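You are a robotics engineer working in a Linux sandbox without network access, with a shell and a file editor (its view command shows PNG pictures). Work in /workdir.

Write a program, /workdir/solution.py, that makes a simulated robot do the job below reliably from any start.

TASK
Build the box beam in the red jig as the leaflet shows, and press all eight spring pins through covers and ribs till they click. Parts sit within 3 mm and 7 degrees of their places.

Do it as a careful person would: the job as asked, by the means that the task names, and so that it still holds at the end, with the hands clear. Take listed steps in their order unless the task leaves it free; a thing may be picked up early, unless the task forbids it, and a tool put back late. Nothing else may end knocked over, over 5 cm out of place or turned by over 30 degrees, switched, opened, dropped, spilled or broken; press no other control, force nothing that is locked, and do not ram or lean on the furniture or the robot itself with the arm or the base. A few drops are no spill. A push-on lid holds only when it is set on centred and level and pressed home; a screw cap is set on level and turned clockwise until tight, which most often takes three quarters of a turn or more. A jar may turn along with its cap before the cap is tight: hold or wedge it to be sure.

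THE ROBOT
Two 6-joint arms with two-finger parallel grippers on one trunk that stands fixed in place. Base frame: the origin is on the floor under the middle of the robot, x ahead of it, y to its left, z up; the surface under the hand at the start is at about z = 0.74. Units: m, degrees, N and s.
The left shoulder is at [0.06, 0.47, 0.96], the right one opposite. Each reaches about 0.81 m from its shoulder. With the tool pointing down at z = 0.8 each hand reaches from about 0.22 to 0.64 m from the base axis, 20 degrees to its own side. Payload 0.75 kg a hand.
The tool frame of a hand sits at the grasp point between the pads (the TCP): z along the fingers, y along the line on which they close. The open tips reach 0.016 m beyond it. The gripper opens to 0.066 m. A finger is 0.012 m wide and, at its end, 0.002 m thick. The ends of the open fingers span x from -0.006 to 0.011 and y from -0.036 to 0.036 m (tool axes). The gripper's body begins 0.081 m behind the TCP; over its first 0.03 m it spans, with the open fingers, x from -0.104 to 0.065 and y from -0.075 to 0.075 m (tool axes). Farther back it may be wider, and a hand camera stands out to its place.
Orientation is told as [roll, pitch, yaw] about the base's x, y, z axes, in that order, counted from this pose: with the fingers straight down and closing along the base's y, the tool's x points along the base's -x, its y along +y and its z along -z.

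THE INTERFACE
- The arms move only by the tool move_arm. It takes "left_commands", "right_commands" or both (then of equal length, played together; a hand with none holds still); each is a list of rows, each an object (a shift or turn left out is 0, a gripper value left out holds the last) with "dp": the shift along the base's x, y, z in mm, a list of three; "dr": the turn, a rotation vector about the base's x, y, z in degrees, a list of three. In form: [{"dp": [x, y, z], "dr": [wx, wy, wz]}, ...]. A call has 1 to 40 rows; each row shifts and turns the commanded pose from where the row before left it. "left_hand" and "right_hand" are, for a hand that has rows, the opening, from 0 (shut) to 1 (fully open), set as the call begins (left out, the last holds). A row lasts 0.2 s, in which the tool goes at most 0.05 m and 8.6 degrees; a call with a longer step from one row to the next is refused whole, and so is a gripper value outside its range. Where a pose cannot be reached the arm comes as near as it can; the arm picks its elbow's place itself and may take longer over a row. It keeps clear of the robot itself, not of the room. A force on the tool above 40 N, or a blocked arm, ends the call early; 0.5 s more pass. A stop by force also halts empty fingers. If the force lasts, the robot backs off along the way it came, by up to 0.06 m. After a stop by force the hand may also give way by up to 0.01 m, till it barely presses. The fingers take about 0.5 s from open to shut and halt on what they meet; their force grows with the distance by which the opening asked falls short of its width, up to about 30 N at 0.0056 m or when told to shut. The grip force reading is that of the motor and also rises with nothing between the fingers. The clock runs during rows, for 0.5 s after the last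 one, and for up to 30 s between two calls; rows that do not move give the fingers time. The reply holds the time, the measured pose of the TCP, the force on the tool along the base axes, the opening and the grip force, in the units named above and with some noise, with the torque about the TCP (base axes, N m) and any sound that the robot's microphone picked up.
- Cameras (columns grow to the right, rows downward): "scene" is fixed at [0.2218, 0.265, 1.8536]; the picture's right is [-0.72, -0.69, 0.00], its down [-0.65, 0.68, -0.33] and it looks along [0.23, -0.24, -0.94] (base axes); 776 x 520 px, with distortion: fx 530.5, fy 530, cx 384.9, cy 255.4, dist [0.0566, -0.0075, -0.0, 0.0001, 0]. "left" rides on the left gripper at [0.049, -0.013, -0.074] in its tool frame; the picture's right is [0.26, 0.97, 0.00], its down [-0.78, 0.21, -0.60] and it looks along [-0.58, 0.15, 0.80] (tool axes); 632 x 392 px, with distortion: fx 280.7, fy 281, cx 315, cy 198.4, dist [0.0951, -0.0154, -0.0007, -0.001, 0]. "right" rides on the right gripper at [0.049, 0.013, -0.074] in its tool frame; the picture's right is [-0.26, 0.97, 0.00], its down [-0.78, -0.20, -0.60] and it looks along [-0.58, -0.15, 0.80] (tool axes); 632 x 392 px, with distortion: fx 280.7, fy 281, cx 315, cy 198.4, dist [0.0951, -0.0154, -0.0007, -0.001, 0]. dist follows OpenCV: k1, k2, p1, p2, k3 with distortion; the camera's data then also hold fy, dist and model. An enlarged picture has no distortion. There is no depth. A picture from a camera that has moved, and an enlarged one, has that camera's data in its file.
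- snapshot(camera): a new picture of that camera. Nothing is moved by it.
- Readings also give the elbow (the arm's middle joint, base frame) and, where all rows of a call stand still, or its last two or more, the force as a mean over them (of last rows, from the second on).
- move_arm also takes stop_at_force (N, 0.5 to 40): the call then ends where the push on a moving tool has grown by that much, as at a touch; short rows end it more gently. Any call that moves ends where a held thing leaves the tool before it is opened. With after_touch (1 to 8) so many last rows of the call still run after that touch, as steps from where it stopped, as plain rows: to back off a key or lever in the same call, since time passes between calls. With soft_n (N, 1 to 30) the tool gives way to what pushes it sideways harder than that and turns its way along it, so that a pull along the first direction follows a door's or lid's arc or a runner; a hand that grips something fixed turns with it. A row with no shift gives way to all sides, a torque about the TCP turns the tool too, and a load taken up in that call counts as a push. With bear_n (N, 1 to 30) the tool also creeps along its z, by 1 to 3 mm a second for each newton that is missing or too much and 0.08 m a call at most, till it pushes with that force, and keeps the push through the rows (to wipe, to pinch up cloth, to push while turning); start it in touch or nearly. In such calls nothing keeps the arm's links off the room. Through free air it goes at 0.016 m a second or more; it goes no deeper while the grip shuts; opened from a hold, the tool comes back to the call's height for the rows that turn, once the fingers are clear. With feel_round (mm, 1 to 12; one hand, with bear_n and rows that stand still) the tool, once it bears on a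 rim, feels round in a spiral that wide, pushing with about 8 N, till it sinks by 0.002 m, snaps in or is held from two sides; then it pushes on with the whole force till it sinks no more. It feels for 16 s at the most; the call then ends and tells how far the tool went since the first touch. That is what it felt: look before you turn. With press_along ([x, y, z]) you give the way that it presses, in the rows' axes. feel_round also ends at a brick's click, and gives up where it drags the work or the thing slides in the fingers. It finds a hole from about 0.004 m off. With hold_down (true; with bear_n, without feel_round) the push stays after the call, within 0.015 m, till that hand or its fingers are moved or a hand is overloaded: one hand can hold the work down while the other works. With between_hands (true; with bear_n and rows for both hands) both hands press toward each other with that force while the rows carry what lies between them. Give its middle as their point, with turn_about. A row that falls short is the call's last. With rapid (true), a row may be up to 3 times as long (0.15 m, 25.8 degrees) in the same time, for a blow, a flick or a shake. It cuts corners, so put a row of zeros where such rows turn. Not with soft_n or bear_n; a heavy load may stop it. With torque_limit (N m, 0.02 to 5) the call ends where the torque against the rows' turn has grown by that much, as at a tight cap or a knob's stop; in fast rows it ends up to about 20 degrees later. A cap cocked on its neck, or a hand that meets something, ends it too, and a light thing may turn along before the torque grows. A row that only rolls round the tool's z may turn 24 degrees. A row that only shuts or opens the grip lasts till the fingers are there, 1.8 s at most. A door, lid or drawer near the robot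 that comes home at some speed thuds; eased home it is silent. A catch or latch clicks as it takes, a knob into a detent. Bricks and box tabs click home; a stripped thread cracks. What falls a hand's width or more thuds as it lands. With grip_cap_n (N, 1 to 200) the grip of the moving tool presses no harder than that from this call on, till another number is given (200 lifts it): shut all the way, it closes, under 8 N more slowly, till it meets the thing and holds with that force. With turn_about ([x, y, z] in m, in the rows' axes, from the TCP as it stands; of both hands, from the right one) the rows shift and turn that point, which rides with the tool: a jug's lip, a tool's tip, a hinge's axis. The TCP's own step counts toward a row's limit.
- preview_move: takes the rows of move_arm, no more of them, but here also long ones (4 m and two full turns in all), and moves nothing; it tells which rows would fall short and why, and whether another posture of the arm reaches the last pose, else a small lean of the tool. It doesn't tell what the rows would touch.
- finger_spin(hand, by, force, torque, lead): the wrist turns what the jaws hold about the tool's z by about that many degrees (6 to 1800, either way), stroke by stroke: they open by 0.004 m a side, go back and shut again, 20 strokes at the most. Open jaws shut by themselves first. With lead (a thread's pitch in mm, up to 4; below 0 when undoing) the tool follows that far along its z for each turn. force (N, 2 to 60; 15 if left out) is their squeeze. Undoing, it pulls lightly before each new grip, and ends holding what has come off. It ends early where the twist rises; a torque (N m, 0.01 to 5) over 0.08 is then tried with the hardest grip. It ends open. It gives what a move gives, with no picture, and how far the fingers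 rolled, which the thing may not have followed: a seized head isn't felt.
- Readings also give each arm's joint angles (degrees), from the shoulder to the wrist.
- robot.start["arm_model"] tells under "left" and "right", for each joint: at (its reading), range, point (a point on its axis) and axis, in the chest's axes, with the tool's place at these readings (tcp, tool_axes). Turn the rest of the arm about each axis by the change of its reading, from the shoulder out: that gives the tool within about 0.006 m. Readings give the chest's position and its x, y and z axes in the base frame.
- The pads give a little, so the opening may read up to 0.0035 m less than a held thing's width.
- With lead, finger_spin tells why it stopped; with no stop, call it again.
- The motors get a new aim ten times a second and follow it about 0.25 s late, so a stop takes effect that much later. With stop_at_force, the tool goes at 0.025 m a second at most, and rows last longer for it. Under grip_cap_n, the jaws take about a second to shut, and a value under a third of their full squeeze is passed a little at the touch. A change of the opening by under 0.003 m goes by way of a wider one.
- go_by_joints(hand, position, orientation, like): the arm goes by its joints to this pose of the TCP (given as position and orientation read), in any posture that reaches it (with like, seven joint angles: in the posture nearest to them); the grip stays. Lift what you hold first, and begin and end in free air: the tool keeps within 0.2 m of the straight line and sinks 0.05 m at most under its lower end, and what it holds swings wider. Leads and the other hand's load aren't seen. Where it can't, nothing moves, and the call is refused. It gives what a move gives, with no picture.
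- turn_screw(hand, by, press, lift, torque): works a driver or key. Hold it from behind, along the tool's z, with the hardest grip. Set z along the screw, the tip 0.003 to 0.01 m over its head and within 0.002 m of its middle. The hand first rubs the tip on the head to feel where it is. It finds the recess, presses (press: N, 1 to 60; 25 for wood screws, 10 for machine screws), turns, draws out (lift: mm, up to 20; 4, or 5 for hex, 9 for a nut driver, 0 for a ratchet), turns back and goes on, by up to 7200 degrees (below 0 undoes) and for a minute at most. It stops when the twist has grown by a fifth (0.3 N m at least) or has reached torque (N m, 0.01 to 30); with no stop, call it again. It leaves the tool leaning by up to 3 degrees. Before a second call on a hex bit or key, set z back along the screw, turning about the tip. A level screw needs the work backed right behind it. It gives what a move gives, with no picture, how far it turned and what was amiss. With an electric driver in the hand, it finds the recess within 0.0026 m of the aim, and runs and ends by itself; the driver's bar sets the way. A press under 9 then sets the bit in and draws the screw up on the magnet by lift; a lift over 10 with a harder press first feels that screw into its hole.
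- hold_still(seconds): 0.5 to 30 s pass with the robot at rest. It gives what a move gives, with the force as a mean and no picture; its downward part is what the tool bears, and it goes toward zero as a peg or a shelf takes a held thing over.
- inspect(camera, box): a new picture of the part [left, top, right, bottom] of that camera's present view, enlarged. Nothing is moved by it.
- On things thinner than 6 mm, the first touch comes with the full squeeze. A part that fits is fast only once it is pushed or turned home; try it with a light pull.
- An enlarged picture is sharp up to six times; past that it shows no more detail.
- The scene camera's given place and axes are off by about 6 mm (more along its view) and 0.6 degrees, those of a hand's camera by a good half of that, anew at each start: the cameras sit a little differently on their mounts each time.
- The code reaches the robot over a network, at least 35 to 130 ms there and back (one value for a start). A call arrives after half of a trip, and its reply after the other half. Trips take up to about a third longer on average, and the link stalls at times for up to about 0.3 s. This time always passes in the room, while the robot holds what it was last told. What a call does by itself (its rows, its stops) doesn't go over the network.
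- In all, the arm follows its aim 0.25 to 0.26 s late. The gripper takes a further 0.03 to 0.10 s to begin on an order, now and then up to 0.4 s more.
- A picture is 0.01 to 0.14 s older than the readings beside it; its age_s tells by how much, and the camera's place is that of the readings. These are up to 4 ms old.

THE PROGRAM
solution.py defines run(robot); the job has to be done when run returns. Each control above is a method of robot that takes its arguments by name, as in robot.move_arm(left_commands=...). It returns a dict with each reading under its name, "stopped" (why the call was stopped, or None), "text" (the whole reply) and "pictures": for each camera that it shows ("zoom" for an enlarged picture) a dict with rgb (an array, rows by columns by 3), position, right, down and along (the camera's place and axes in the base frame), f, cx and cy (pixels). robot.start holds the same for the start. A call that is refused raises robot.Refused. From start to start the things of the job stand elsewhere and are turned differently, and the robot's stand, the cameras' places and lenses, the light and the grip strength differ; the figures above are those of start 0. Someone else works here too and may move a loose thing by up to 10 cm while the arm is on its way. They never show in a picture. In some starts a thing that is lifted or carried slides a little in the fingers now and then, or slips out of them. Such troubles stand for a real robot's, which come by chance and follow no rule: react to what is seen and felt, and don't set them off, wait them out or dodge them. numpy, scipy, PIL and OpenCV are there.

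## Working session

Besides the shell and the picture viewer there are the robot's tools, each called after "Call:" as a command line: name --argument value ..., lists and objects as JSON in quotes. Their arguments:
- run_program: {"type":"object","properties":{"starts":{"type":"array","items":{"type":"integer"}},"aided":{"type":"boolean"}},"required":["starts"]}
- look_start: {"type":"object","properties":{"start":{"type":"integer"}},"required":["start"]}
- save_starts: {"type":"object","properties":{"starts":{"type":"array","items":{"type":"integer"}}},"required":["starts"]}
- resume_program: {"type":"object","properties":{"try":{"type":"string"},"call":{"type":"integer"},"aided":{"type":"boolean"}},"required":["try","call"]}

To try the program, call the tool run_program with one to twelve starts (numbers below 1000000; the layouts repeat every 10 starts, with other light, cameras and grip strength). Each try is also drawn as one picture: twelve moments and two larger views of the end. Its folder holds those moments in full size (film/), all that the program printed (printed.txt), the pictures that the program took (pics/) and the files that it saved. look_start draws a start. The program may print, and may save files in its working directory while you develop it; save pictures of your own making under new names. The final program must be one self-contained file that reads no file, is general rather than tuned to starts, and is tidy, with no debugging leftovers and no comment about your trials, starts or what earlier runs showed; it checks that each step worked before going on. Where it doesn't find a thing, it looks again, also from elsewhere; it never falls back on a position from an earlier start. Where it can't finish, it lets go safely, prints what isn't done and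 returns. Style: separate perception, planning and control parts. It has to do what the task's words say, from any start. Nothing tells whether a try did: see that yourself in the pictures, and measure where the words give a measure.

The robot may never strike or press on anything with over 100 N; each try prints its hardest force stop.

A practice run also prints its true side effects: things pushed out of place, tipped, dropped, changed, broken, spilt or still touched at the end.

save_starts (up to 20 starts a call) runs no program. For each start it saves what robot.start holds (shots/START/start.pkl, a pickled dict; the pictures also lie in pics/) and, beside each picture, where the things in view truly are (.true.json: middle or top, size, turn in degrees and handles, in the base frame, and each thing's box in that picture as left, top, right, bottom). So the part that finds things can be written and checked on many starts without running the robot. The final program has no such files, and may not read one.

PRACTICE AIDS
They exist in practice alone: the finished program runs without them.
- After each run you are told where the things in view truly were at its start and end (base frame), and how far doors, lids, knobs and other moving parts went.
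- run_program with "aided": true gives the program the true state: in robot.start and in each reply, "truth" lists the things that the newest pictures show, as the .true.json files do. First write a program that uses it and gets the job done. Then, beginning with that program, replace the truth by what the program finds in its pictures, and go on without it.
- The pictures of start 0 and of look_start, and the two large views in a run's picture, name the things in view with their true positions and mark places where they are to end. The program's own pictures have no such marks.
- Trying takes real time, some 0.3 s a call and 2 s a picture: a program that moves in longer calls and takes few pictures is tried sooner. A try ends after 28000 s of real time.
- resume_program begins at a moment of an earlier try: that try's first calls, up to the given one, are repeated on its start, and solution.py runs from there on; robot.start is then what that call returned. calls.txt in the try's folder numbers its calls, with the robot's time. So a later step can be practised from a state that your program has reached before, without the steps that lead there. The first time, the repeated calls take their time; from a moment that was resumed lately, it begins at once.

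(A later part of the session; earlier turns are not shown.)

```bash
cd /workdir && cat src/c1_fitting.py src/c2_survey.py
```

```text
# ======================================================================================
# PERCEPTION: pictures, and shapes fitted to their edges
# ======================================================================================


class View:
    """A picture without distortion, with its camera's pose (x right, y down, z along the view)."""

    DIRECTIONS = 8

    def __init__(self, picture, camera=None):
        self.f, self.middle = picture["f"], np.array([picture["cx"], picture["cy"]])
        self.rgb = picture["rgb"]
        if "dist" in picture:
            lens = np.array([[self.f, 0, picture["cx"]], [0, picture["fy"], picture["cy"]], [0, 0, 1]])
            plain = np.array([[self.f, 0, picture["cx"]], [0, self.f, picture["cy"]], [0, 0, 1]])
            maps = cv2.initUndistortRectifyMap(lens, np.array(picture["dist"]), None, plain,
                                               self.rgb.shape[1::-1], cv2.CV_32FC1)
            self.rgb = cv2.remap(self.rgb, *maps, cv2.INTER_LINEAR, borderMode=cv2.BORDER_REPLICATE)
        self.size = np.array(self.rgb.shape[1::-1])
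        self.camera = told_camera(picture) if camera is None else camera
        self.screens, self.seen = [], np.ones(self.size[::-1], bool)
        self._slopes, self._maps = None, {}

    def lens(self):
        return np.array([[self.f, 0, self.middle[0]], [0, self.f, self.middle[1]], [0, 0, 1]])

    def round_about(self, shape, at, margin):
        """The part of the picture that shows a shape, with a margin in pixels."""
        pixels = self.project(carry(at, shape.corners()))
        low = np.clip(pixels.min(0) - margin, 0, self.size - 32).astype(int)
        high = np.clip(pixels.max(0) + margin, low + 32, self.size).astype(int)
        part = View({"f": self.f, "cx": self.middle[0] - low[0], "cy": self.middle[1] - low[1],
                     "rgb": self.rgb[low[1]:high[1], low[0]:high[0]]}, self.camera)
        part.screens = self.screens
        return part

    def box_round(self, shape, at, zoom):
        """The box of an enlarged picture that has a shape in its middle."""
        pixels = self.project(carry(at, shape.corners())).clip(0, self.size)
        size = self.size * np.clip(((np.ptp(pixels, axis=0) + 30) / self.size).max(), 1 / zoom, 1)
        corner = np.clip((pixels.min(0) + pixels.max(0) - size) / 2, 0, self.size - size)
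        return np.r_[corner, corner + size].astype(int).tolist()

    def project(self, points):
        local = carry(inverse(self.camera), points)
        return self.middle + self.f * local[..., :2] / np.maximum(local[..., 2:], 1.0)

    def shows(self, pixels, border=3):
        return ((pixels > border) & (pixels < self.size - 1 - border)).all(-1)

    def on_level(self, pixels, height):
        """Where the rays of these pixels meet a level plane."""
        flat = (np.asarray(pixels, float) - self.middle) / self.f
        rays = np.concatenate([flat, np.ones_like(flat[..., :1])], -1) @ self.camera[:3, :3].T
        return self.camera[:3, 3] + rays * (height - self.camera[2, 3]) / np.minimum(rays[..., 2:], -1e-3)

    def hidden(self, points, screens, margin):
        """Which points lie behind one of the screens, each a (shape, pose)."""
        out = np.zeros(len(points), bool)
        for shape, at in screens:
            back = inverse(at)
            rest = np.flatnonzero(~out)
            out[rest] = shape.hides(carry(back, points[rest]), carry(back, self.camera[:3, 3]), margin)
        return out

    def slopes(self):
        """Slopes of the colours' logarithms along columns and rows, in units of the picture's grain."""
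        if self._slopes is None:
            level = cv2.GaussianBlur(np.log(self.rgb.astype(np.float32) + 30), (0, 0), 0.8)
            pair = [cv2.Sobel(level, -1, 1, 0) / 8, cv2.Sobel(level, -1, 0, 1) / 8]
            grain = np.median(np.sqrt((pair[0][::3, ::3] ** 2 + pair[1][::3, ::3] ** 2).sum(-1)))
            self._slopes = [s / max(4 * float(grain), 0.02) for s in pair]
        return self._slopes

    def edge_maps(self, shrink):
        """For each direction, how much of an edge lies near each cell of shrink x shrink pixels."""
        if shrink not in self._maps:
            gx, gy = self.slopes()
            xx, xy, yy = (cv2.transform(a, np.ones((1, 3), np.float32)) for a in (gx * gx, gx * gy, gy * gy))
            strength = np.sqrt(xx + yy)
            strength = np.maximum(strength - 0.3, 0) / (strength + 1)
            bins = np.rint(np.arctan2(2 * xy, xx - yy) / (2 * np.pi) * self.DIRECTIONS).astype(int) % self.DIRECTIONS
            cell = np.ones((shrink, shrink), np.uint8)
            maps = [cv2.dilate(strength * (bins == k), cell)[shrink // 2::shrink, shrink // 2::shrink]
                    for k in range(self.DIRECTIONS)]
            maps = [np.maximum(maps[k], 0.6 * np.maximum(maps[k - 1], maps[(k + 1) % self.DIRECTIONS]))
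                    for k in range(self.DIRECTIONS)]
            self._maps[shrink] = np.array([cv2.GaussianBlur(np.pad(m, 1), (0, 0), 0.7) for m in maps])
        return self._maps[shrink]


def told_camera(picture):
    axes = np.column_stack([picture["right"], picture["down"], picture["along"]])
    return pose(1000 * np.asarray(picture["position"]), Rotation.from_matrix(axes).as_matrix())


class Trace:
    """Points on those edges of a shape that one view sees when the shape has about the given pose."""

    def __init__(self, view, shape, at, screens=(), count=350):
        self.view = view
        edges = shape.edges_from(carry(inverse(at), view.camera[:3, 3]))
        ends = carry(at, edges)
        depth = np.maximum(((ends - view.camera[:3, 3]) @ view.camera[:3, 2]).mean(1), 30)
        pixels = view.project(ends)
        length = np.minimum(np.linalg.norm(pixels[:, 1] - pixels[:, 0], axis=1),
                            np.linalg.norm(edges[:, 1] - edges[:, 0], axis=1) * view.f / depth * 1.5)
        spacing = np.clip(length.sum() / (4 * count), 3.0, 9.0)
        many = np.where(length > 0.8, np.ceil(length / spacing), 0).astype(int)
        edge = np.repeat(np.arange(len(edges)), many)
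        part = (np.arange(len(edge)) - np.repeat(np.cumsum(many) - many, many) + 0.5) / many[edge]
        along = edges[edge, 1] - edges[edge, 0]
        points = edges[edge, 0] + part[:, None] * along
        world = carry(at, points)
        keep = np.flatnonzero(view.shows(view.project(world)) & ((world - view.camera[:3, 3]) @ view.camera[:3, 2] > 20))
        keep = keep[~view.hidden(world[keep], view.screens, 1.0)]
        keep = keep[~view.hidden(world[keep], [(shape, at)], -0.12)]
        keep = keep[~view.hidden(world[keep], screens, -0.12)]
        self.points, self.along = points[keep], along[keep] / np.linalg.norm(along[keep], axis=1, keepdims=True)
        self.weight = (length / np.maximum(many, 1) / spacing)[edge[keep]]
        self.weight /= np.maximum(self._overlaps(at, spacing) @ self.weight, 1)

    def _overlaps(self, at, spacing):
        """How far each two points stand for the same piece of line in the picture."""
        pixels, normal = (a.astype(np.float32) for a in self.linearise(at)[:2])
        across, along = (np.abs(way @ pixels.T - (way * pixels).sum(1)[:, None]) for way in (normal, normal[:, ::-1] * [1, -1]))
        return np.maximum(1 - along / spacing, 0) * (across < 1.5) * (np.abs(normal @ normal.T) > 0.9)

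    def linearise(self, at):
        """Pixels, edge normals, and the pixels' change with a nudge of the pose."""
        camera = self.view.camera
        arm = self.points @ at[:3, :3].T
        local = (arm + at[:3, 3] - camera[:3, 3]) @ camera[:3, :3]
        flat = local[:, :2] / local[:, 2:]
        by_shift = (camera[:3, :2].T[None] - flat[:, :, None] * camera[:3, 2]) * (self.view.f / local[:, 2, None, None])
        by_turn = np.cross(arm[:, None], by_shift) * (np.pi / 180)
        tangent = np.einsum("nij,nj->ni", by_shift, self.along @ at[:3, :3].T)
        normal = tangent[:, ::-1] * [1, -1] / np.maximum(np.linalg.norm(tangent, axis=1, keepdims=True), 1e-9)
        return self.view.middle + self.view.f * flat, normal, np.concatenate([by_shift, by_turn], 2)

    def match(self, pixels, normal, reach):
        """For each point the offset along its normal to the likeliest edge within reach, and its strength."""
        half = int(np.ceil(2 * reach)) + 1
        offsets = np.arange(-half, half + 1, dtype=np.float32)
        probes = (pixels[:, None] + offsets[:, None] * normal[:, None]).astype(np.float32)
        gx, gy = (cv2.remap(s, probes, None, cv2.INTER_LINEAR) for s in self.view.slopes())
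        nx, ny = (normal[:, k, None, None].astype(np.float32) for k in (0, 1))
        across = np.sqrt(((gx * nx + gy * ny) ** 2).sum(-1))
        clean = np.maximum(across - 1.5 * np.sqrt(((gy * nx - gx * ny) ** 2).sum(-1)), 0)[:, 1:-1]
        before, here, after = across[:, :-2], across[:, 1:-1], across[:, 2:]
        strength = np.where((here >= before) & (here > after), clean / (clean + 1), 0)
        best = (strength * np.exp(-0.5 * (offsets[1:-1] / reach) ** 2)).argmax(1)
        pick = (np.arange(len(best)), best)
        bend = np.minimum(before[pick] - 2 * here[pick] + after[pick], -1e-6)
        return offsets[1:-1][best] + np.clip(0.5 * (before[pick] - after[pick]) / bend, -0.5, 0.5), strength[pick]


class Fit:
    """A fitted pose, its covariance, and the share of its edges (0 to 1) that the pictures bear out.

    Its firmness is that share for the direction of shift that is borne out least.
    """

    def __init__(self, at, spread, support=0.0, firmness=0.0, points=0):
        self.at, self.spread, self.support, self.firmness, self.points = at, spread, support, firmness, points
        self.merit = (2 * support + firmness) / 3

    def holds(self):
        return self.support > 0.4 and self.firmness > 0.3

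    def differs_from(self, other):
        away = gap(other.at, self.at)
        return away @ np.linalg.solve(self.spread + other.spread, away) > 9


def doubt(shift, turns, axes=None, lever=(0, 0, 0)):
    """Covariance of a nudge from standard deviations along and about some axes. The lever leads from pivot to origin."""
    both = np.kron(np.eye(2), np.eye(3) if axes is None else axes[:3, :3])
    both[:3, 3:] = np.cross(both[3:, 3:].T, lever).T * (np.pi / 180)
    return both @ np.diag(np.r_[np.broadcast_to(shift, 3), np.broadcast_to(turns, 3)] ** 2.0) @ both.T


def refine(traces, at, guess, spread, reaches):
    """Pulls the traced edges onto the pictures' edges, within ever smaller reaches (pixels)."""
    prior = np.linalg.inv(spread)
    for reach in reaches:
        normal_matrix, pull = prior.copy(), prior @ gap(at, guess)
        found, total = np.zeros((3, 3)), 0.5 * np.eye(3)
        for trace in traces:
            pixels, normal, change = trace.linearise(at)
            offset, strength = trace.match(pixels, normal, reach)
            rows = np.einsum("ni,nij->nj", normal, change)
            weight = trace.weight * strength / (1 + (offset / (0.7 * reach)) ** 2) * (0.25 / max(1.0, reach / 1.5))
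            normal_matrix += (rows.T * weight) @ rows
            pull += rows.T @ (weight * offset)
            shifts = rows[:, :3] / np.maximum(np.linalg.norm(rows[:, :3], axis=1, keepdims=True), 1e-9)
            found += (shifts.T * trace.weight * strength * np.exp(-0.5 * (offset / 1.2) ** 2)) @ shifts
            total += (shifts.T * trace.weight) @ shifts
        at = nudged(at, np.linalg.solve(normal_matrix, pull))
    support, spare = np.trace(found) / np.trace(total), 0.01 * np.trace(total) * np.eye(3)
    firmness = np.linalg.eigvals(np.linalg.solve(total + spare, found + support * (spare + 0.5 * np.eye(3)))).real.min()
    return Fit(at, np.linalg.inv(normal_matrix), support, firmness, np.trace(total))


def likely_nudges(traces, at, spread, many):
    """Searches the doubt round a pose from coarse to fine; gives the best distinct nudges."""
    random = np.random.default_rng(1)
    root = np.linalg.cholesky(spread)
    probes = []
    for trace in traces:
        pixels, normal, change = trace.linearise(at)
        some = random.permutation(len(pixels))[:220]
        bins = np.rint(np.arctan2(normal[some, 1], normal[some, 0]) / np.pi * View.DIRECTIONS).astype(int)
        probes.append((trace.view, pixels[some].astype(np.float32), bins % View.DIRECTIONS,
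                       (change[some] @ root).astype(np.float32), trace.weight[some] * len(pixels) / len(some)))
    moves = np.concatenate([p[3].reshape(-1, 6) for p in probes])
    gains, modes = np.linalg.eigh(2 * moves.T.astype(float) @ moves / len(moves))
    gains = np.sqrt(np.maximum(gains, 1e-9))

    def scores(draws, shrink):
        total = np.zeros(len(draws))
        for view, pixels, bins, change, weight in probes:
            maps = view.edge_maps(shrink)
            cells = (pixels[:, :, None] + change @ draws.T.astype(np.float32)) / shrink + 1
            column = np.clip(cells[:, 0], 0, maps.shape[2] - 1).astype(np.int32)
            row = np.clip(cells[:, 1], 0, maps.shape[1] - 1).astype(np.int32)
            total += weight @ maps.ravel()[(bins[:, None] * maps.shape[1] + row) * maps.shape[2] + column]
        return total / sum(p[4].sum() for p in probes) * (1 - 0.006 * (draws ** 2).sum(1))

    def distinct(draws, score, apart, most):
        places, chosen = draws @ modes * gains, []
        score = score.copy()
        while len(chosen) < most and score.max() > -1e8:
            chosen.append(score.argmax())
            score[np.linalg.norm(places - places[chosen[-1]], axis=1) < apart] = -1e9
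        return draws[chosen]

    shrink = next((s for s in (2, 4, 8) if np.prod(np.maximum(3 * gains / s, 1)) < 12000), 16)
    draws = np.vstack([np.zeros(6), 1.2 * random.standard_normal((4000, 6))])
    for _ in range(2):
        best = distinct(draws, scores(draws, shrink), 1.5 * shrink, 24)
        jitter = random.standard_normal((len(best), 50, 6)) * np.minimum(0.6 * shrink / gains, 0.6)
        draws = np.vstack([best, (best[:, None] + jitter @ modes.T).reshape(-1, 6)])
    while shrink > 2:
        shrink //= 2
        best = distinct(draws, scores(draws, shrink), 2.0 * shrink, 16)
        jitter = random.standard_normal((len(best), 70, 6)) * np.minimum(0.7 * shrink / gains, 0.5)
        draws = np.vstack([best, (best[:, None] + jitter @ modes.T).reshape(-1, 6)])
    return distinct(draws, scores(draws, shrink), 3.0, many) @ root.T


def fit_shape(views, shape, guess, spread, screens=(), tries=6):
    """The pose near the guess in which the shape's edges agree best with the views."""

    def traces_at(at):
        return [t for t in (Trace(view, shape, at, screens) for view in views) if len(t.points) >= 12]

    def merit(fit):
        away = gap(guess, fit.at)
        return fit.merit * (1 - 0.004 * away @ np.linalg.solve(spread, away))

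    traces = traces_at(guess)
    if not traces:
        return Fit(guess, spread)
    fits = [refine(traces, nudged(guess, step), guess, spread, (3, 2, 1.5, 1.2))
            for step in likely_nudges(traces, guess, spread, tries)]
    finals = []
    for fit in sorted(fits, key=merit, reverse=True)[:2]:
        traces = traces_at(fit.at)
        if traces:
            finals.append(refine(traces, fit.at, guess, spread, (2.5, 2, 1.5, 1.2, 1.0)))
    return max(finals, key=merit) if finals else Fit(guess, spread)


def top_view(views, low, high, grain):
    """Pictures from one viewpoint, joined into one that looks straight down on a patch of the table."""
    eye = views[0].camera[:3, 3]
    size = np.ceil((np.asarray(high) - low) / grain).astype(int)
    picture = {"f": (eye[2] - TABLE) / grain, "cx": (eye[0] - low[0]) / grain, "cy": (high[1] - eye[1]) / grain,
               "rgb": np.zeros((size[1], size[0], 3), np.uint8)}
    top = View(picture, pose(eye, np.diag([1.0, -1.0, -1.0])))
    top.seen = np.zeros(size[::-1], bool)
    for view in views:
        warp = view.lens() @ view.camera[:3, :3].T @ top.camera[:3, :3] @ np.linalg.inv(top.lens())
        inside = np.pad(np.ones(view.size[::-1] - 6, np.uint8), 3)
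        part, inside = (cv2.warpPerspective(image, warp, size, flags=way | cv2.WARP_INVERSE_MAP)
                        for image, way in ((view.rgb, cv2.INTER_CUBIC), (inside, cv2.INTER_NEAREST)))
        top.rgb[inside > 0] = part[inside > 0]
        top.seen |= inside > 0
    return top


def colour_masks(view):
    """Where the picture has each of the things' colours, once the table's colour is taken as grey."""
    rgb = cv2.GaussianBlur(view.rgb, (0, 0), 1.0).astype(np.float32)
    samples = rgb[::8, ::8][view.seen[::8, ::8]]
    dull = samples[(np.ptp(samples, axis=1) < 0.3 * samples.max(1)) & (samples.max(1) > 60)]
    table = np.median(dull if len(dull) > 50 else samples, axis=0)
    balanced = rgb * np.sqrt(table.mean() / table).astype(np.float32)
    hue, saturation, value = cv2.split(cv2.cvtColor(balanced, cv2.COLOR_RGB2HSV))
    value /= table.mean()
    masks = {
        "red": ((hue < 12) | (hue > 345)) & (saturation > 0.45) & (value > 0.5),
        "orange": (hue > 13) & (hue < 36) & (saturation > 0.5) & (value > 0.3),
        "gold": (hue > 38) & (hue < 70) & (saturation > np.where(value > 1.4, 0.08, 0.22)) & (value > 0.3),
        "blue": (hue > 200) & (hue < 235) & (saturation > 0.33) & (value > 0.4),
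        "white": (saturation < 0.2) & (value > 1.3),
        "black": (saturation < 0.4) & (value < 0.6),
    }
    ground = cv2.resize(cv2.medianBlur(cv2.resize((value * 80).clip(0, 255).astype(np.uint8), None, fx=0.06, fy=0.06), 21),
                        view.size) / np.float32(80)
    marked = (np.abs(value - ground) > 0.2) & (saturation < 0.3)
    masks["plain"] = cv2.morphologyEx(marked.astype(np.uint8), cv2.MORPH_CLOSE, np.ones((9, 9))) > 0
    masks["table"] = (np.abs(value - ground) < 0.2) & (np.abs(value - 1) < 0.4) & (saturation < 0.25)
    return {name: mask & view.seen for name, mask in masks.items()}


def silhouette(view, shape, at, size=None, origin=0, shrink=1):
    image = np.zeros(view.size[::-1] if size is None else size[::-1], np.uint8)
    for solid in shape.solids:
        corners = (view.project(carry(at, solid)) - origin) / shrink
        cv2.fillConvexPoly(image, cv2.convexHull(np.rint(8 * corners).clip(-1e6, 1e6).astype(np.int32)), 1, shift=3)
    return image


def outline_matches(view, mask, kind, pixel, reach, rests):
    """Resting poses near a pixel whose silhouettes cover the mask best, as (overlap, pose), the best first."""
    place = view.on_level(pixel, TABLE + 8) - 8 * Z
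    scale = view.f / np.linalg.norm(place - view.camera[:3, 3])
    radius = max(np.linalg.norm(carry(rest, kind.shape.corners()), axis=1).max() for rest in rests) * scale * 1.3
    shrink = max(1.0, radius / 50)
    half, spare = int(radius / shrink) + 4, int(reach * scale / shrink) + 1
    origin = view.project(place) - half * shrink
    warp = np.c_[shrink * np.eye(2), origin - spare * shrink]
    patch = cv2.warpAffine(mask.astype(np.uint8), warp, (2 * (half + spare),) * 2,
                           flags=cv2.INTER_NEAREST | cv2.WARP_INVERSE_MAP).astype(np.float32)
    matches = []
    for rest in rests:
        upright = len(kind.twins) > 1 and abs(rest[2, 2]) > 0.99
        for yaw in range(0, 180 if upright else 360, 6 if radius > 100 * scale else 12):
            at = level_pose(place, yaw) @ rest
            inside = silhouette(view, kind.shape, at, (2 * half, 2 * half), origin, shrink).astype(np.float32)
            rim = cv2.dilate(inside, np.ones((7, 7))) - inside
            _, overlap, _, best = cv2.minMaxLoc(cv2.matchTemplate(patch, inside - 0.7 * rim, cv2.TM_CCORR))
            moved = view.on_level(view.project(place) + (np.array(best) - spare) * shrink, TABLE)
            matches.append((overlap / max(inside.sum(), 1), shifted(at, moved - place)))
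    return sorted(matches, key=lambda match: -match[0])


def lay_pin(eye, at, things):
    """A pin seen in this pose from the eye, as it would lie on the table and on the jig or the beam under it."""
    along = np.array([0, 4, 9, PIN_SHOULDER, 18, 24, 30, 35.4, PIN_COLLAR, PIN_LENGTH]) - 25
    radii = np.array([0.7, 2.1, 2.1, 6, 6, 6, 6, 7, 7, 3.5])
    middle, heading, slopes = carry(at, 25 * Z), unit(at[:3, 2] * [1, 1, 0]), np.radians(np.arange(-30, 31, 1.5))[:, None]
    for _ in range(2):
        places = middle[:2] + along[:, None] * heading[:2]
        ground = np.max([np.full(len(along), TABLE)] + [shape.heights(there, places) for shape, there in things], axis=0)
        ground = np.where(ground > ground.min() + 13, ground.min(), ground)
        heights = (ground + radii * np.cos(slopes) - along * np.sin(slopes)).max(1)
        middle = middle + (eye - middle) * (heights.min() - middle[2]) / (eye[2] - middle[2])
    axis = heading * np.cos(slopes[heights.argmin()]) + Z * np.sin(slopes[heights.argmin()])
    level = np.cross(Z, heading)
    return pose(middle - 25 * axis, np.c_[np.cross(level, axis), level, axis])


def resting_doubt(kind, at, shift, yaw):
    """Doubt about a thing on the table. A pin may lean on something, so its height and slope are less sure."""
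    if kind is not PIN:
        return doubt((shift, shift, 1.0), (0.5, 0.5, yaw))
    leaning = abs(PIN.middle(at)[2] - TABLE - 6.3) > 1.2
    return doubt((shift, shift, 1 + 2 * leaning), (2 + 6 * leaning, 2 + 6 * leaning, yaw), lever=-22 * at[:3, 2])


def best_resting_fit(view, mask, kind, pixel, reach, rests, screens):
    """The best fit of a thing that rests near a pixel, trying the poses whose silhouettes match; None if none does."""
    guesses, fits = [], []
    for overlap, guess in outline_matches(view, mask, kind, pixel, reach, rests):
        if overlap < 0.2 or len(guesses) >= 2 + 2 * (len(rests) > 1):
            break
        if all(np.linalg.norm(gap(guess, other)[3:]) > 25 for _, other in guesses):
            guesses.append((overlap, guess))
            if kind is PIN:
                guesses.append((overlap, guess @ pose((0, 0, 51), turn(180 * X))))
    for overlap, guess in guesses:
        guess = lay_pin(view.camera[:3, 3], guess, screens) if kind is PIN else guess
        part = view.round_about(kind.shape, guess, 25)
        fits.append(fit_shape([part], kind.shape, guess, resting_doubt(kind, guess, 4, 7), screens, 3))
        fits[-1].merit += 0.25 * overlap
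    return max(fits, key=lambda fit: fit.merit, default=None)


def find_resting(view, mask, kind, rests=None, screens=()):
    """All things of a kind that rest on the table where the mask shows their colour, as fits, the best first."""
    rests, mask, fits = rests or kind.rests, mask.copy(), []
    middle = view.on_level(view.size / 2, TABLE)
    area = silhouette(view, kind.shape, pose(middle) @ rests[0]).sum()
    scale = view.f / np.linalg.norm(middle - view.camera[:3, 3])
    for _ in range(3 * kind.count + 8):
        _, labels, stats, centres = cv2.connectedComponentsWithStats(mask.astype(np.uint8))
        sizes = stats[1:, cv2.CC_STAT_AREA] / area
        if not (sizes > 0.15).any():
            break
        blob = 1 + np.argmin(np.where(sizes > 0.15, np.abs(np.log(sizes)), np.inf))
        fit = best_resting_fit(view, mask, kind, centres[blob], min(stats[blob, 2:4].max() / scale / 2, 150), rests, screens)
        spent = labels == blob
        if fit and fit.support > 0.3:
            fits.append(fit)
            covered = cv2.dilate(silhouette(view, kind.shape, fit.at), np.ones((7, 7))) > 0
            spent = covered if (covered & spent).sum() > 0.05 * area else spent
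        mask &= ~spent
    fits.sort(key=lambda fit: -fit.merit)
    return [fit for k, fit in enumerate(fits) if not any(kind.overlap(fit.at, other.at) for other in fits[:k])]


def find_leaflet(view, masks):
    _, labels, stats, _ = cv2.connectedComponentsWithStats(masks["white"].astype(np.uint8))
    for blob in 1 + np.argsort(-stats[1:, cv2.CC_STAT_AREA])[:3]:
        places = view.on_level(np.argwhere(labels == blob)[::5, ::-1], TABLE)
        foot = places[places[:, 0] < places[:, 0].min() + 70]
        if np.ptp(foot[:, 1]) > 300 and foot[:, 0].min() > 500:
            guess = pose((foot[:, 0].min() + 10, (foot[:, 1].min() + foot[:, 1].max()) / 2, TABLE))
            return fit_shape([view], LEAFLET.shape, guess, doubt((12, 15, 1), (0.5, 2, 5))).at
    return None


def find_table_edge(view):
    """The x of the table's near edge in a top view: the farthest line that runs along most of the picture."""
    across = cv2.dilate(np.abs(view.slopes()[0]).max(2), np.ones((1, 13), np.uint8))
    rows = view.size[1]
    strength = np.percentile(across[rows // 5:-rows // 5], 30, axis=0)
    places = view.on_level(np.c_[np.arange(view.size[0]), np.full(view.size[0], rows / 2)], TABLE)[:, 0]
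    return max(places[(strength > 0.9) & (places < 380)], default=290.0)
```

```bash
cd /workdir && cat src/d_kinematics.py; cat dev/tail.py dev/t2.py dev/build.py dev/offline.py dev/show.sh; cat /tmp/r.py
```

```text
# ======================================================================================
# PLANNING: the arms' kinematics
# ======================================================================================

USED_JOINTS = [0, 1, 3, 4, 5, 6]
SHOULDER_STRENGTH = 8.6  # N m: against more than this a shoulder may hold and sink, but not rise


def about_y(degrees):
    c, s = np.cos(np.radians(degrees)), np.sin(np.radians(degrees))
    return np.array([[c, 0, s], [0, 1, 0], [-s, 0, c]])


def about_z(degrees):
    c, s = np.cos(np.radians(degrees)), np.sin(np.radians(degrees))
    return np.array([[c, -s, 0], [s, c, 0], [0, 0, 1]])


def read_pose(reply, side):
    rotation = Rotation.from_euler("xyz", reply[f"{side}_orientation"], degrees=True).as_matrix()
    return pose(1000 * np.array(reply[f"{side}_position"]), rotation @ POINTING_DOWN)


class Linkage:
    """An arm as its readings describe it: waist, shoulder, elbow and a wrist of three joints."""

    def __init__(self, model, chest):
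        points = 1000 * (np.array(model["point"]) + chest)
        self.shoulder, self.sense = points[1], model["axis"][0][2]
        upper = points[3] - points[1]
        self.upper, self.fore = np.linalg.norm(upper), np.linalg.norm(points[5] - points[3])
        self.hand = np.linalg.norm(1000 * (np.array(model["tcp"]) + chest) - points[5])
        self.crook = np.degrees(np.arctan2(upper @ np.cross(model["axis"][1], Z), upper[2])) - model["at"][1]
        self.limits = np.array(model["range"])[USED_JOINTS] + np.outer([2, 0.4, 2, 2, 2, 2], [1, -1])
        self.limits[2, 0] = self.crook + 6

    def chain(self, q):
        """The tool's pose, and a point on each joint's axis with that axis."""
        waist = about_z(self.sense * q[0])
        elbow = self.shoulder + self.upper * waist @ about_y(q[1] + self.crook)[:, 2]
        forearm = waist @ about_y(q[1] + q[2]) @ about_z(self.sense * q[3])
        wrist = elbow + self.fore * forearm[:, 2]
        tool = forearm @ about_y(q[4]) @ about_z(self.sense * q[5])
        points = np.array([self.shoulder, self.shoulder, elbow, wrist, wrist, wrist])
        axes = np.array([self.sense * Z, waist[:, 1], waist[:, 1],
                         self.sense * forearm[:, 2], forearm[:, 1], self.sense * tool[:, 2]])
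        return pose(wrist + self.hand * tool[:, 2], tool), points, axes

    def tool(self, q):
        return self.chain(q)[0]

    def jacobian(self, q):
        """The tool's nudge for one degree of each joint."""
        tool, points, axes = self.chain(q)
        return np.vstack([np.cross(axes, tool[:3, 3] - points).T * (np.pi / 180), axes.T])

    def solve(self, tools):
        """Joint angles for tool poses, with the elbow up and the wrist bent down; out of reach, at full stretch."""
        reach = tools[..., :3, 3] - self.hand * tools[..., :3, 2] - self.shoulder
        cosine = ((reach ** 2).sum(-1) - self.upper ** 2 - self.fore ** 2) / (2 * self.upper * self.fore)
        bend, bearing = np.arccos(np.clip(cosine, -1, 1)), np.arctan2(reach[..., 1], reach[..., 0])
        lean = (np.arctan2(np.hypot(reach[..., 0], reach[..., 1]), reach[..., 2])
                - np.arctan2(self.fore * np.sin(bend), self.upper + self.fore * np.cos(bend)))
        cb, sb, cp, sp = (f(a)[..., None] for a in (bearing, lean + bend) for f in (np.cos, np.sin))
        out = cb * tools[..., 0, :3] + sb * tools[..., 1, :3]
        across = cb * tools[..., 1, :3] - sb * tools[..., 0, :3]
        under, along = cp * out - sp * tools[..., 2, :3], sp * out + cp * tools[..., 2, :3]
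        q = np.degrees(np.stack([self.sense * bearing, lean, bend, self.sense * np.arctan2(across[..., 2], under[..., 2]),
                                 np.arccos(np.clip(along[..., 2], -1, 1)),
                                 self.sense * np.arctan2(along[..., 1], -along[..., 0])], -1))
        return q + [0, -self.crook, self.crook, 0, 0, 0]

    def blend(self, q, tool):
        """Joint angles from their coarse readings and the finer reading of the tool's pose."""
        weights = 1 / np.array([0.1, 0.1, 0.1, 0.05, 0.05, 0.05])
        rows = np.vstack([self.jacobian(q) * weights[:, None], np.eye(6) / 0.1])
        return q + np.linalg.lstsq(rows, np.r_[gap(self.tool(q), tool) * weights, np.zeros(6)], rcond=None)[0]

    def loads(self, q, payload):
        """Roughly the torque about each joint (N m) of the arm's own weight and of a payload (N)."""
        tool, points, axes = self.chain(q)
        lumps = [(5.1, points[2], 1), (3.2, points[3], 2), (4.5, (points[3] + tool[:3, 3]) / 2, 5),
                 (payload, carry(tool, 12 * Z), 5)]
        return sum(weight * (np.cross(at - points, -Z) * axes).sum(1) * (np.arange(6) <= last)
                   for weight, at, last in lumps) / 1000


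class ArmModel:
    """An arm as it truly stands: its joints' zero points are off, and so is its camera's place beside the fingers."""

    ERRORS = [1.5, 1.0, 1.0, 3.0, 2.0, 3.0, 2.0, 2.0, 2.0, 0.4, 0.4, 0.4]

    def __init__(self, start, side):
        self.side = side
        self.linkage = Linkage(start["arm_model"][side], start["chest position"])
        self.told_fingers = inverse(told_camera(start["pictures"][side])) @ read_pose(start, side)
        self.fingers = self.told_fingers
        self.errors = np.zeros(12)

    def tool(self, q, errors=None):
        errors = self.errors if errors is None else errors
        return self.linkage.tool(q + errors[:6]) @ nudged(np.eye(4), errors[6:])

    def camera(self, q, errors=None):
        return self.tool(q, errors) @ inverse(self.fingers)

    def joints(self, tools, near=None):
        q = self.linkage.solve(tools @ inverse(nudged(np.eye(4), self.errors[6:]))) - self.errors[:6]
        q[..., 5] = (q[..., 5] + 180) % 360 - 180
        if near is not None:
            q[..., 5] += 360 * np.round((near[5] - q[..., 5]) / 360)
        return q

    def outward(self, tool):
        return unit((tool[:3, 3] - self.linkage.hand * tool[:3, 2] - self.linkage.shoulder) * [1, 1, 0])

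    def spare_shoulder(self, start, path, payload):
        """The path, bent outward wherever an overloaded shoulder would have to rise: there the elbow does the lifting."""
        spared = [start]
        for q in path:
            tool = self.tool(q)
            if self.linkage.loads(spared[-1], payload)[1] > SHOULDER_STRENGTH:
                while q[1] < spared[-1][1] - 0.1 and q[2] > self.linkage.crook + 15:
                    tool = shifted(tool, 0.5 * self.outward(tool))
                    q = self.joints(tool, q)
            spared.append(q)
        return spared[1:]

    def strain(self, q):
        """A cost for postures near full stretch, near a straight wrist or near a joint's end; infinite past them."""
        bend, wrist = q[..., 2] - self.linkage.crook, q[..., 4]
        cost = (np.maximum(50 - bend, 0) / 18) ** 2 + (np.maximum(42 - wrist, 0) / 16) ** 2
        cost += (np.maximum(np.abs(q[..., 5]) - 155, 0) / 8) ** 2 + (np.maximum(np.abs(q[..., 3]) - 70, 0) / 30) ** 2
        room = np.minimum(q - self.linkage.limits[:, 0], self.linkage.limits[:, 1] - q)
        cost += np.maximum(4 - room[..., 1], 0) ** 2 / 6
        inside = (room > [2, 0.2, 2, 2, 2, 2]).all(-1)
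        return np.where(inside & (bend > 17) & (wrist > 13) & (np.abs(q[..., 3]) < 120), cost, np.inf)


class Calibration:
    """Finds both arms' errors and the jig's pose from the hand cameras' sightings of the jig and of the fingers."""

    def __init__(self, models, jig):
        self.models, self.sightings, self.finger_fits = models, [], {model: [] for model in models}
        self.prior = np.r_[np.zeros(24), jig[:2, 3], yaw_of(jig)]
        self.prior_doubt = np.r_[ArmModel.ERRORS, ArmModel.ERRORS, 15, 15, 1.0]
        self.terms, self.spread = self.prior.copy(), np.diag(self.prior_doubt ** 2)

    def jig(self, terms=None):
        x, y, yaw = (self.terms if terms is None else terms)[24:]
        return level_pose((x, y, TABLE), yaw)

    def _misfit(self, model, q, seen):
        """How far a pose seen from the camera is off the jig's, and how that changes with the terms."""
        first = 12 * self.models.index(model)

        def misfit(terms):
            return gap(self.jig(terms), model.camera(q, terms[first:first + 12]) @ seen)

        now = misfit(self.terms)
        return now, np.column_stack([(misfit(self.terms + step) - now) / 0.01 for step in 0.01 * np.eye(27)])

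    def expected_doubt(self, model, q):
        change = self._misfit(model, q, inverse(model.camera(q)) @ self.jig())[1]
        return change @ self.spread @ change.T + doubt(1.0, 0.3)

    def see_fingers(self, model, fit):
        """Takes a fit of the fingers, made in the camera's own frame."""
        fits = self.finger_fits[model]
        fits.append(fit)
        weights = [np.linalg.inv(f.spread + doubt(0.1, 0.05)) for f in fits]
        pull = sum(weight @ gap(model.told_fingers, f.at) for weight, f in zip(weights, fits))
        model.fingers = nudged(model.told_fingers, np.linalg.solve(sum(weights), pull))

    def see_jig(self, model, q, seen, spread):
        """Takes the jig's pose in the camera's frame, and solves for all terms anew; odd sightings count for less."""
        self.sightings.append((model, q, seen, np.linalg.inv(spread + doubt(0.35, 0.12))))
        for round_ in range(5):
            normal = np.diag(self.prior_doubt ** -2.0)
            pull = normal @ (self.prior - self.terms)
            for *sighting, weight in self.sightings:
                misfit, change = self._misfit(*sighting)
                weight = weight / (1 + (misfit @ weight @ misfit / 40) * (round_ > 1))
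                normal += change.T @ weight @ change
                pull -= change.T @ weight @ misfit
            self.spread = np.linalg.inv(normal)
            self.terms = self.terms + self.spread @ pull
        for model, errors in zip(self.models, self.terms[:24].reshape(2, 12)):
            model.errors = errors
# ---------------- development only ----------------
import pickle,time,traceback,sys,os,io
np.set_printoptions(precision=2,suppress=True,linewidth=170)
class Spy:
    def __init__(s,robot,n=0): s._r=robot; s.n=n; s.start=robot.start; s.Refused=robot.Refused; s.last=robot.start; s.truth=None
    def __getattr__(s,name):
        f=getattr(s._r,name)
        def call(**k):
            r=f(**k); s.n+=1; s.last=r if 'time' in r else s.last
            if r.get('truth'): s.truth=r['truth']
            extra=[l for l in r['text'].splitlines() if 'stops so far' not in l and any(w in l.lower() for w in ('heard','sound','click','thud','stop','short','felt','sank'))]
            if extra: print('   [%d] %s: %s'%(s.n,name,' / '.join(extra)[:400]))
            return r
        return call
G=globals(); SPY=[None]; QUIET=[True]; KEEP=[False]; VIEWS=[]
NAMED={k:v for k,v in G.items() if isinstance(v,(Kind,type))}
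NAMED.update({k+'.shape':v.shape for k,v in list(NAMED.items()) if isinstance(v,Kind)}); NAMED.update({'goal%d'%i:g for i,g in enumerate(GOALS)})
IDS={id(v):k for k,v in NAMED.items()}
class P(pickle.Pickler):
    def persistent_id(s,o): return 'robot' if o is SPY[0] else IDS.get(id(o))
class U(pickle.Unpickler):
    def persistent_load(s,k): return SPY[0] if k=='robot' else NAMED[k]
def checkpoint(job,k):
    for a in job.bench.arms: a.reply={x:v for x,v in a.reply.items() if x!='pictures'}
    P(open('ck_%d.pkl'%SPY[0].n,'wb')).dump((job,k)); print('=== checkpoint call %d (goal %s) t=%.0f cpu=%.0f'%(SPY[0].n,k,SPY[0].last['time'],time.process_time()))
def overlay(view,items,scale=1,img=None):
    im=cv2.resize(view.rgb[:,:,::-1],None,fx=scale,fy=scale,interpolation=cv2.INTER_CUBIC).copy() if img is None else img
    for shape,at,*rest in items:
        t=Trace(view,shape,at,rest[0] if rest else (),count=2000)
        if not len(t.points): continue
        px,n,_=t.linearise(at); off,st=t.match(px,n,1.5)
        for p,o,s in zip(px,off,st):
            c=(0,255,0) if s>0.3 and abs(o)<1.3 else (0,0,255)
            q=((p+0.5)*scale-0.5).round().astype(int); im[q[1],q[0]]=c
            if scale>1: im[q[1]:q[1]+2,q[0]:q[0]+2]=c
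    return im
_fit=fit_shape; IM={}; HOLD=[]
def f1(v): return '['+' '.join('%.1f'%x for x in v)+']'
_hold=Hands.check_hold
def check_hold(s,arm,view):
    HOLD.clear(); th=arm.load; guess=arm.tool@th.in_hand
    try: return _hold(s,arm,view)
    finally:
        at=arm.tool@th.in_hand; k=min(range(len(HOLD)),key=lambda k:np.linalg.norm(gap(HOLD[k].at,at))); n=SPY[0].n
        print('   [%d] hold #%d %s d %s'%(n,k,' '.join('%.2f/%.2f'%(f.support,f.firmness) for f in HOLD),f1(gap(guess,HOLD[k].at))))
        IM[n]=overlay(view,[(th.kind.shape,HOLD[k].at,[(o.kind.shape,o.at) for o in s.bench.things if o.state=='set'])],2,IM.get(n)); cv2.imwrite('v%03d.jpg'%n,IM[n],[1,88])
Hands.check_hold=check_hold
def fit_shape(views,shape,guess,spread,screens=(),tries=6):
    fit=_fit(views,shape,guess,spread,screens,tries); who=sys._getframe(1).f_code.co_name
    if who=='<genexpr>' or who=='<listcomp>': who=sys._getframe(2).f_code.co_name
    if who=='check_hold': HOLD.append(fit)
    elif not QUIET[0] and who!='best_resting_fit':
        n=SPY[0].n; name=IDS.get(id(shape),'beam').split('.')[0]
        print('   [%d] %s %.2f/%.2f n%d d %s'%(n,who,fit.support,fit.firmness,fit.points,f1(gap(guess,fit.at))))
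        v=views[-1]; KEEP[0] and P(open('fits.pkl','ab')).dump((n,who,name,cv2.imencode('.png',v.rgb)[1],v.f,v.middle,v.camera,v.screens,shape,guess,spread,screens,fit.at))
        if views[0].size[0]<800:
            IM[n]=overlay(views[0],[(shape,fit.at,screens)],2,IM.get(n)); cv2.imwrite('v%03d.jpg'%n,IM[n],[1,88])
            for m in [m for m in IM if m!=n]: del IM[m]
    return fit
def trace(cls,name,say):
    f=getattr(cls,name)
    def g(s,*a,**k):
        r=f(s,*a,**k)
        if not QUIET[0]: print(say(s,r,*a,**k))
        return r
    setattr(cls,name,g)
def before(cls,name,say):
    f=getattr(cls,name)
    def g(s,*a,**k):
        print(say(s,*a,**k)); return f(s,*a,**k)
    setattr(cls,name,g)
def tilt(t): return 't%.0f%s'%(angle_between(t[:3,2],-Z),'H' if t[2,0]>0 else 'L')
trace(Arm,'step_to',lambda s,r,goal,point,height,free=True,**k:'   [%d] step h%.0f %s rot %.1f'%(SPY[0].n,height,f1(-s.miss(goal,point)),np.linalg.norm(gap(goal,s.tool)[3:])))
trace(Arm,'glide',lambda s,r,*t,**k:'   [%d] glide %s'%(SPY[0].n,f1(gap(t[-1],s.tool))))
trace(Arm,'grip',lambda s,r,o,**k:'   [%d] grip %s -> %.1f force %.1f'%(SPY[0].n,o,s.width,s.reading('grasp_force')))
before(Hands,'pick_up',lambda s,th,m:'PICK %s %s by %s %s o%s w%s sk%s cost %.1f final %s'%(th.kind.name,th.kind.middle(th.at).round(),m.side,tilt(th.at@m.approach),m.opening,m.grasp.width,m.skew,m.cost,m.final))
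before(Hands,'set_down',lambda s,a,d:'SET DOWN %s %s'%(d[:3,3].round(),tilt(d@inverse(a.load.in_hand))))
before(Hands,'hand_over',lambda s,a,m:'HAND OVER %s %s %s'%(m.destination[:3,3].round(),tilt(m.destination@inverse(a.load.in_hand)),tilt(m.destination@m.taker.approach)))
before(Hands,'build_in',lambda s,a,g,d:'BUILD IN %s %s by %s %s bend %.0f'%(g.kind.name,g.in_channel[:3,3],a.side,tilt(d@inverse(a.load.in_hand)),a.model.joints(d@inverse(a.load.in_hand))[2]-a.linkage.crook))
_send=Arm.send
def send(s,commands,*a,**k):
    q0,aim0,c0=s.q.copy(),s.aim.copy(),s.command.copy()
    try: return _send(s,commands,*a,**k)
    finally:
        pickle.dump(dict(n=SPY[0].n,side=s.side,who=sys._getframe(1).f_code.co_name,q0=q0,aim0=aim0,c0=c0,commands=np.array(commands),c1=s.command,aim=s.aim,q=s.q,payload=s.payload,astray=s.astray,free=sys._getframe(1).f_locals.get('free',True),
                         F=s.reading('ft_force'),M=s.reading('moment'),terms=s.slack.terms.copy(),raw=s.reading('joint angles')),open('moves.pkl','ab'))
Arm.send=send
def resumed(robot):
    """resume_program: the checkpoint is named in /workdir/dev/resume.txt"""
    if robot.start['time']<1: return None
    path=open('/workdir/dev/resume.txt').read().strip(); SPY[0].n=int(path.split('_')[-1][:-4])
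    return U(open(path,'rb')).load()
trace(Bench,'survey',lambda s,r:'SURVEY '+' '.join('%s%s%s'%(t.kind.name[:3],t.kind.middle(t.at).round().astype(int),'LOST' if t.state=='lost' else '') for t in s.things if t.state in('loose','lost')))
def run(robot):
    SPY[0]=spy=Spy(robot)
    try:
        job,k0=resumed(robot) or (None,0)
        if job is None:
            job=Job(spy); job.bench.take_stock(); checkpoint(job,0)
        QUIET[0]=False
        for k in (10,11):
            assert job.fill(GOALS[k]); checkpoint(job,k+1)
    except Exception: traceback.print_exc(file=sys.stdout)
    finally: print('\n'*3000)
import sys,glob
parts=sorted(glob.glob('/workdir/src/*.py'))
s=''.join(open(p).read() for p in parts)
for tail in sys.argv[1:]: s+='\n\n'+open(tail).read()
open('/workdir/solution.py','w').write(s)
compile(s,'solution.py','exec'); print(len(s.splitlines()),'lines')
from vis import *
def bench(k,run='016'):
    o=pickle.load(open(f'/workdir/runs/{run}_start{k}/log.pkl','rb'))
    class R: start=o['start']
    b=Bench(R)
    for a,e,f in zip(b.arms,o['errors'],o['fingers']): a.model.errors=e; a.model.fingers=f
    rgb,f,m,cam,seen=o['top']; top=View(dict(rgb=rgb,f=f,cx=m[0],cy=m[1]),cam); top.seen=seen
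    b.first_survey(top,o['jig'])
    return b,top,o
KINDS={k.name:k for k in (JIG,LEAFLET,RACK,PIN_STAND,CHANNEL,RIB,BAFFLE,COVER,PIN)}
def quick(k,run='016'):
    o=pickle.load(open(f'/workdir/runs/{run}_start{k}/log.pkl','rb'))
    class R: start=o['start']
    b=Bench(R)
    for a,e,f in zip(b.arms,o['errors'],o['fingers']): a.model.errors=e; a.model.fingers=f
    T,b.table_edge=pickle.load(open(f'/workdir/dev/things{k}.pkl','rb'))
    b.things=[Thing(KINDS[n],at,s) for n,at,s in T]
    return b
#!/bin/bash
# show.sh [run prefix]: printed output of the newest (or given) run
cd /workdir/runs; d=${1:-$(ls -d [0-9]* | tail -1)}; for x in ${d%%_*}*; do echo "## $x"; grep -v '^$' $x/printed.txt | sed 's/  */ /g; s/\[ /[/g; s/ sd \[.*//' ; done
import sys; sys.path.insert(0,'/workdir/dev')
from offline import *
for k in range(10):
    b=quick(k); C=b.of(JIG)[0].at@pose((0,0,10)); models=[a.model for a in b.arms]
    fixed=[(t.kind.shape,t.at) for t in b.things if t.state=='fixed']+[(PLATFORM,np.eye(4))]
    beam=[(g.kind.shape,C@g.in_channel) for g in GOALS if g.kind in (CHANNEL,BAFFLE,COVER)]
    for th in b.things:
        if th.state!='loose' or th.kind in (CHANNEL,BAFFLE): continue
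        t0=time.time(); later=taking_cost(models,th.kind,th.at,Room(fixed+beam),5)
        if later<5: continue
        later=taking_cost(models,th.kind,th.at,Room(fixed+beam)); now=taking_cost(models,th.kind,th.at,b.room(th)); bare=taking_cost(models,th.kind,th.at,Room(fixed))
        s='%d %s %s later %.1f now %.1f bare %.1f %.1fs'%(k,th.kind.name,th.kind.middle(th.at).round(),later,now,bare,time.time()-t0)
        if now>5:
            t0=time.time(); p=freeing_push(models,th.kind,th.at,b.room(th),b.table_edge)
            s+=' push None' if p is None else ' push %s t%.0f way %s move %s turn %.0f -> %.1f'%(p.side,angle_between((th.at@p.approach)[:3,2],-Z),p.way.round(),(th.kind.middle(p.outcome)-th.kind.middle(th.at)).round(),gap(th.at,p.outcome)[5],taking_cost(models,th.kind,p.outcome,b.room(th)))
            s+=' %.1fs'%(time.time()-t0)
        print(s,flush=True)
```

```bash
cd /workdir; ls runs | tail -30; ls dev
```

```text
016_start0
016_start1
016_start2
016_start3
016_start4
016_start5
016_start6
016_start7
016_start8
016_start9
017_start0
018_start0
019_start0
020_start0
021_start0
022_start0
023_start0
024_start1
025_start1
026_start1
027_start1
028_start1
029_start1
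029_start8
030_start1
031_start1
032_start1
033_start1
034_start1
035_start1
base0.py
base1.py
build.py
caldims.py
check_survey.py
ck.py
ed.py
mont.py
moves.py
offline.py
params.json
pmodels.py
resume.txt
show.sh
t2.py
t3.py
tail.py
things0.pkl
things1.pkl
things2.pkl
things3.pkl
things4.pkl
things5.pkl
things6.pkl
things7.pkl
things8.pkl
things9.pkl
vis.py
```

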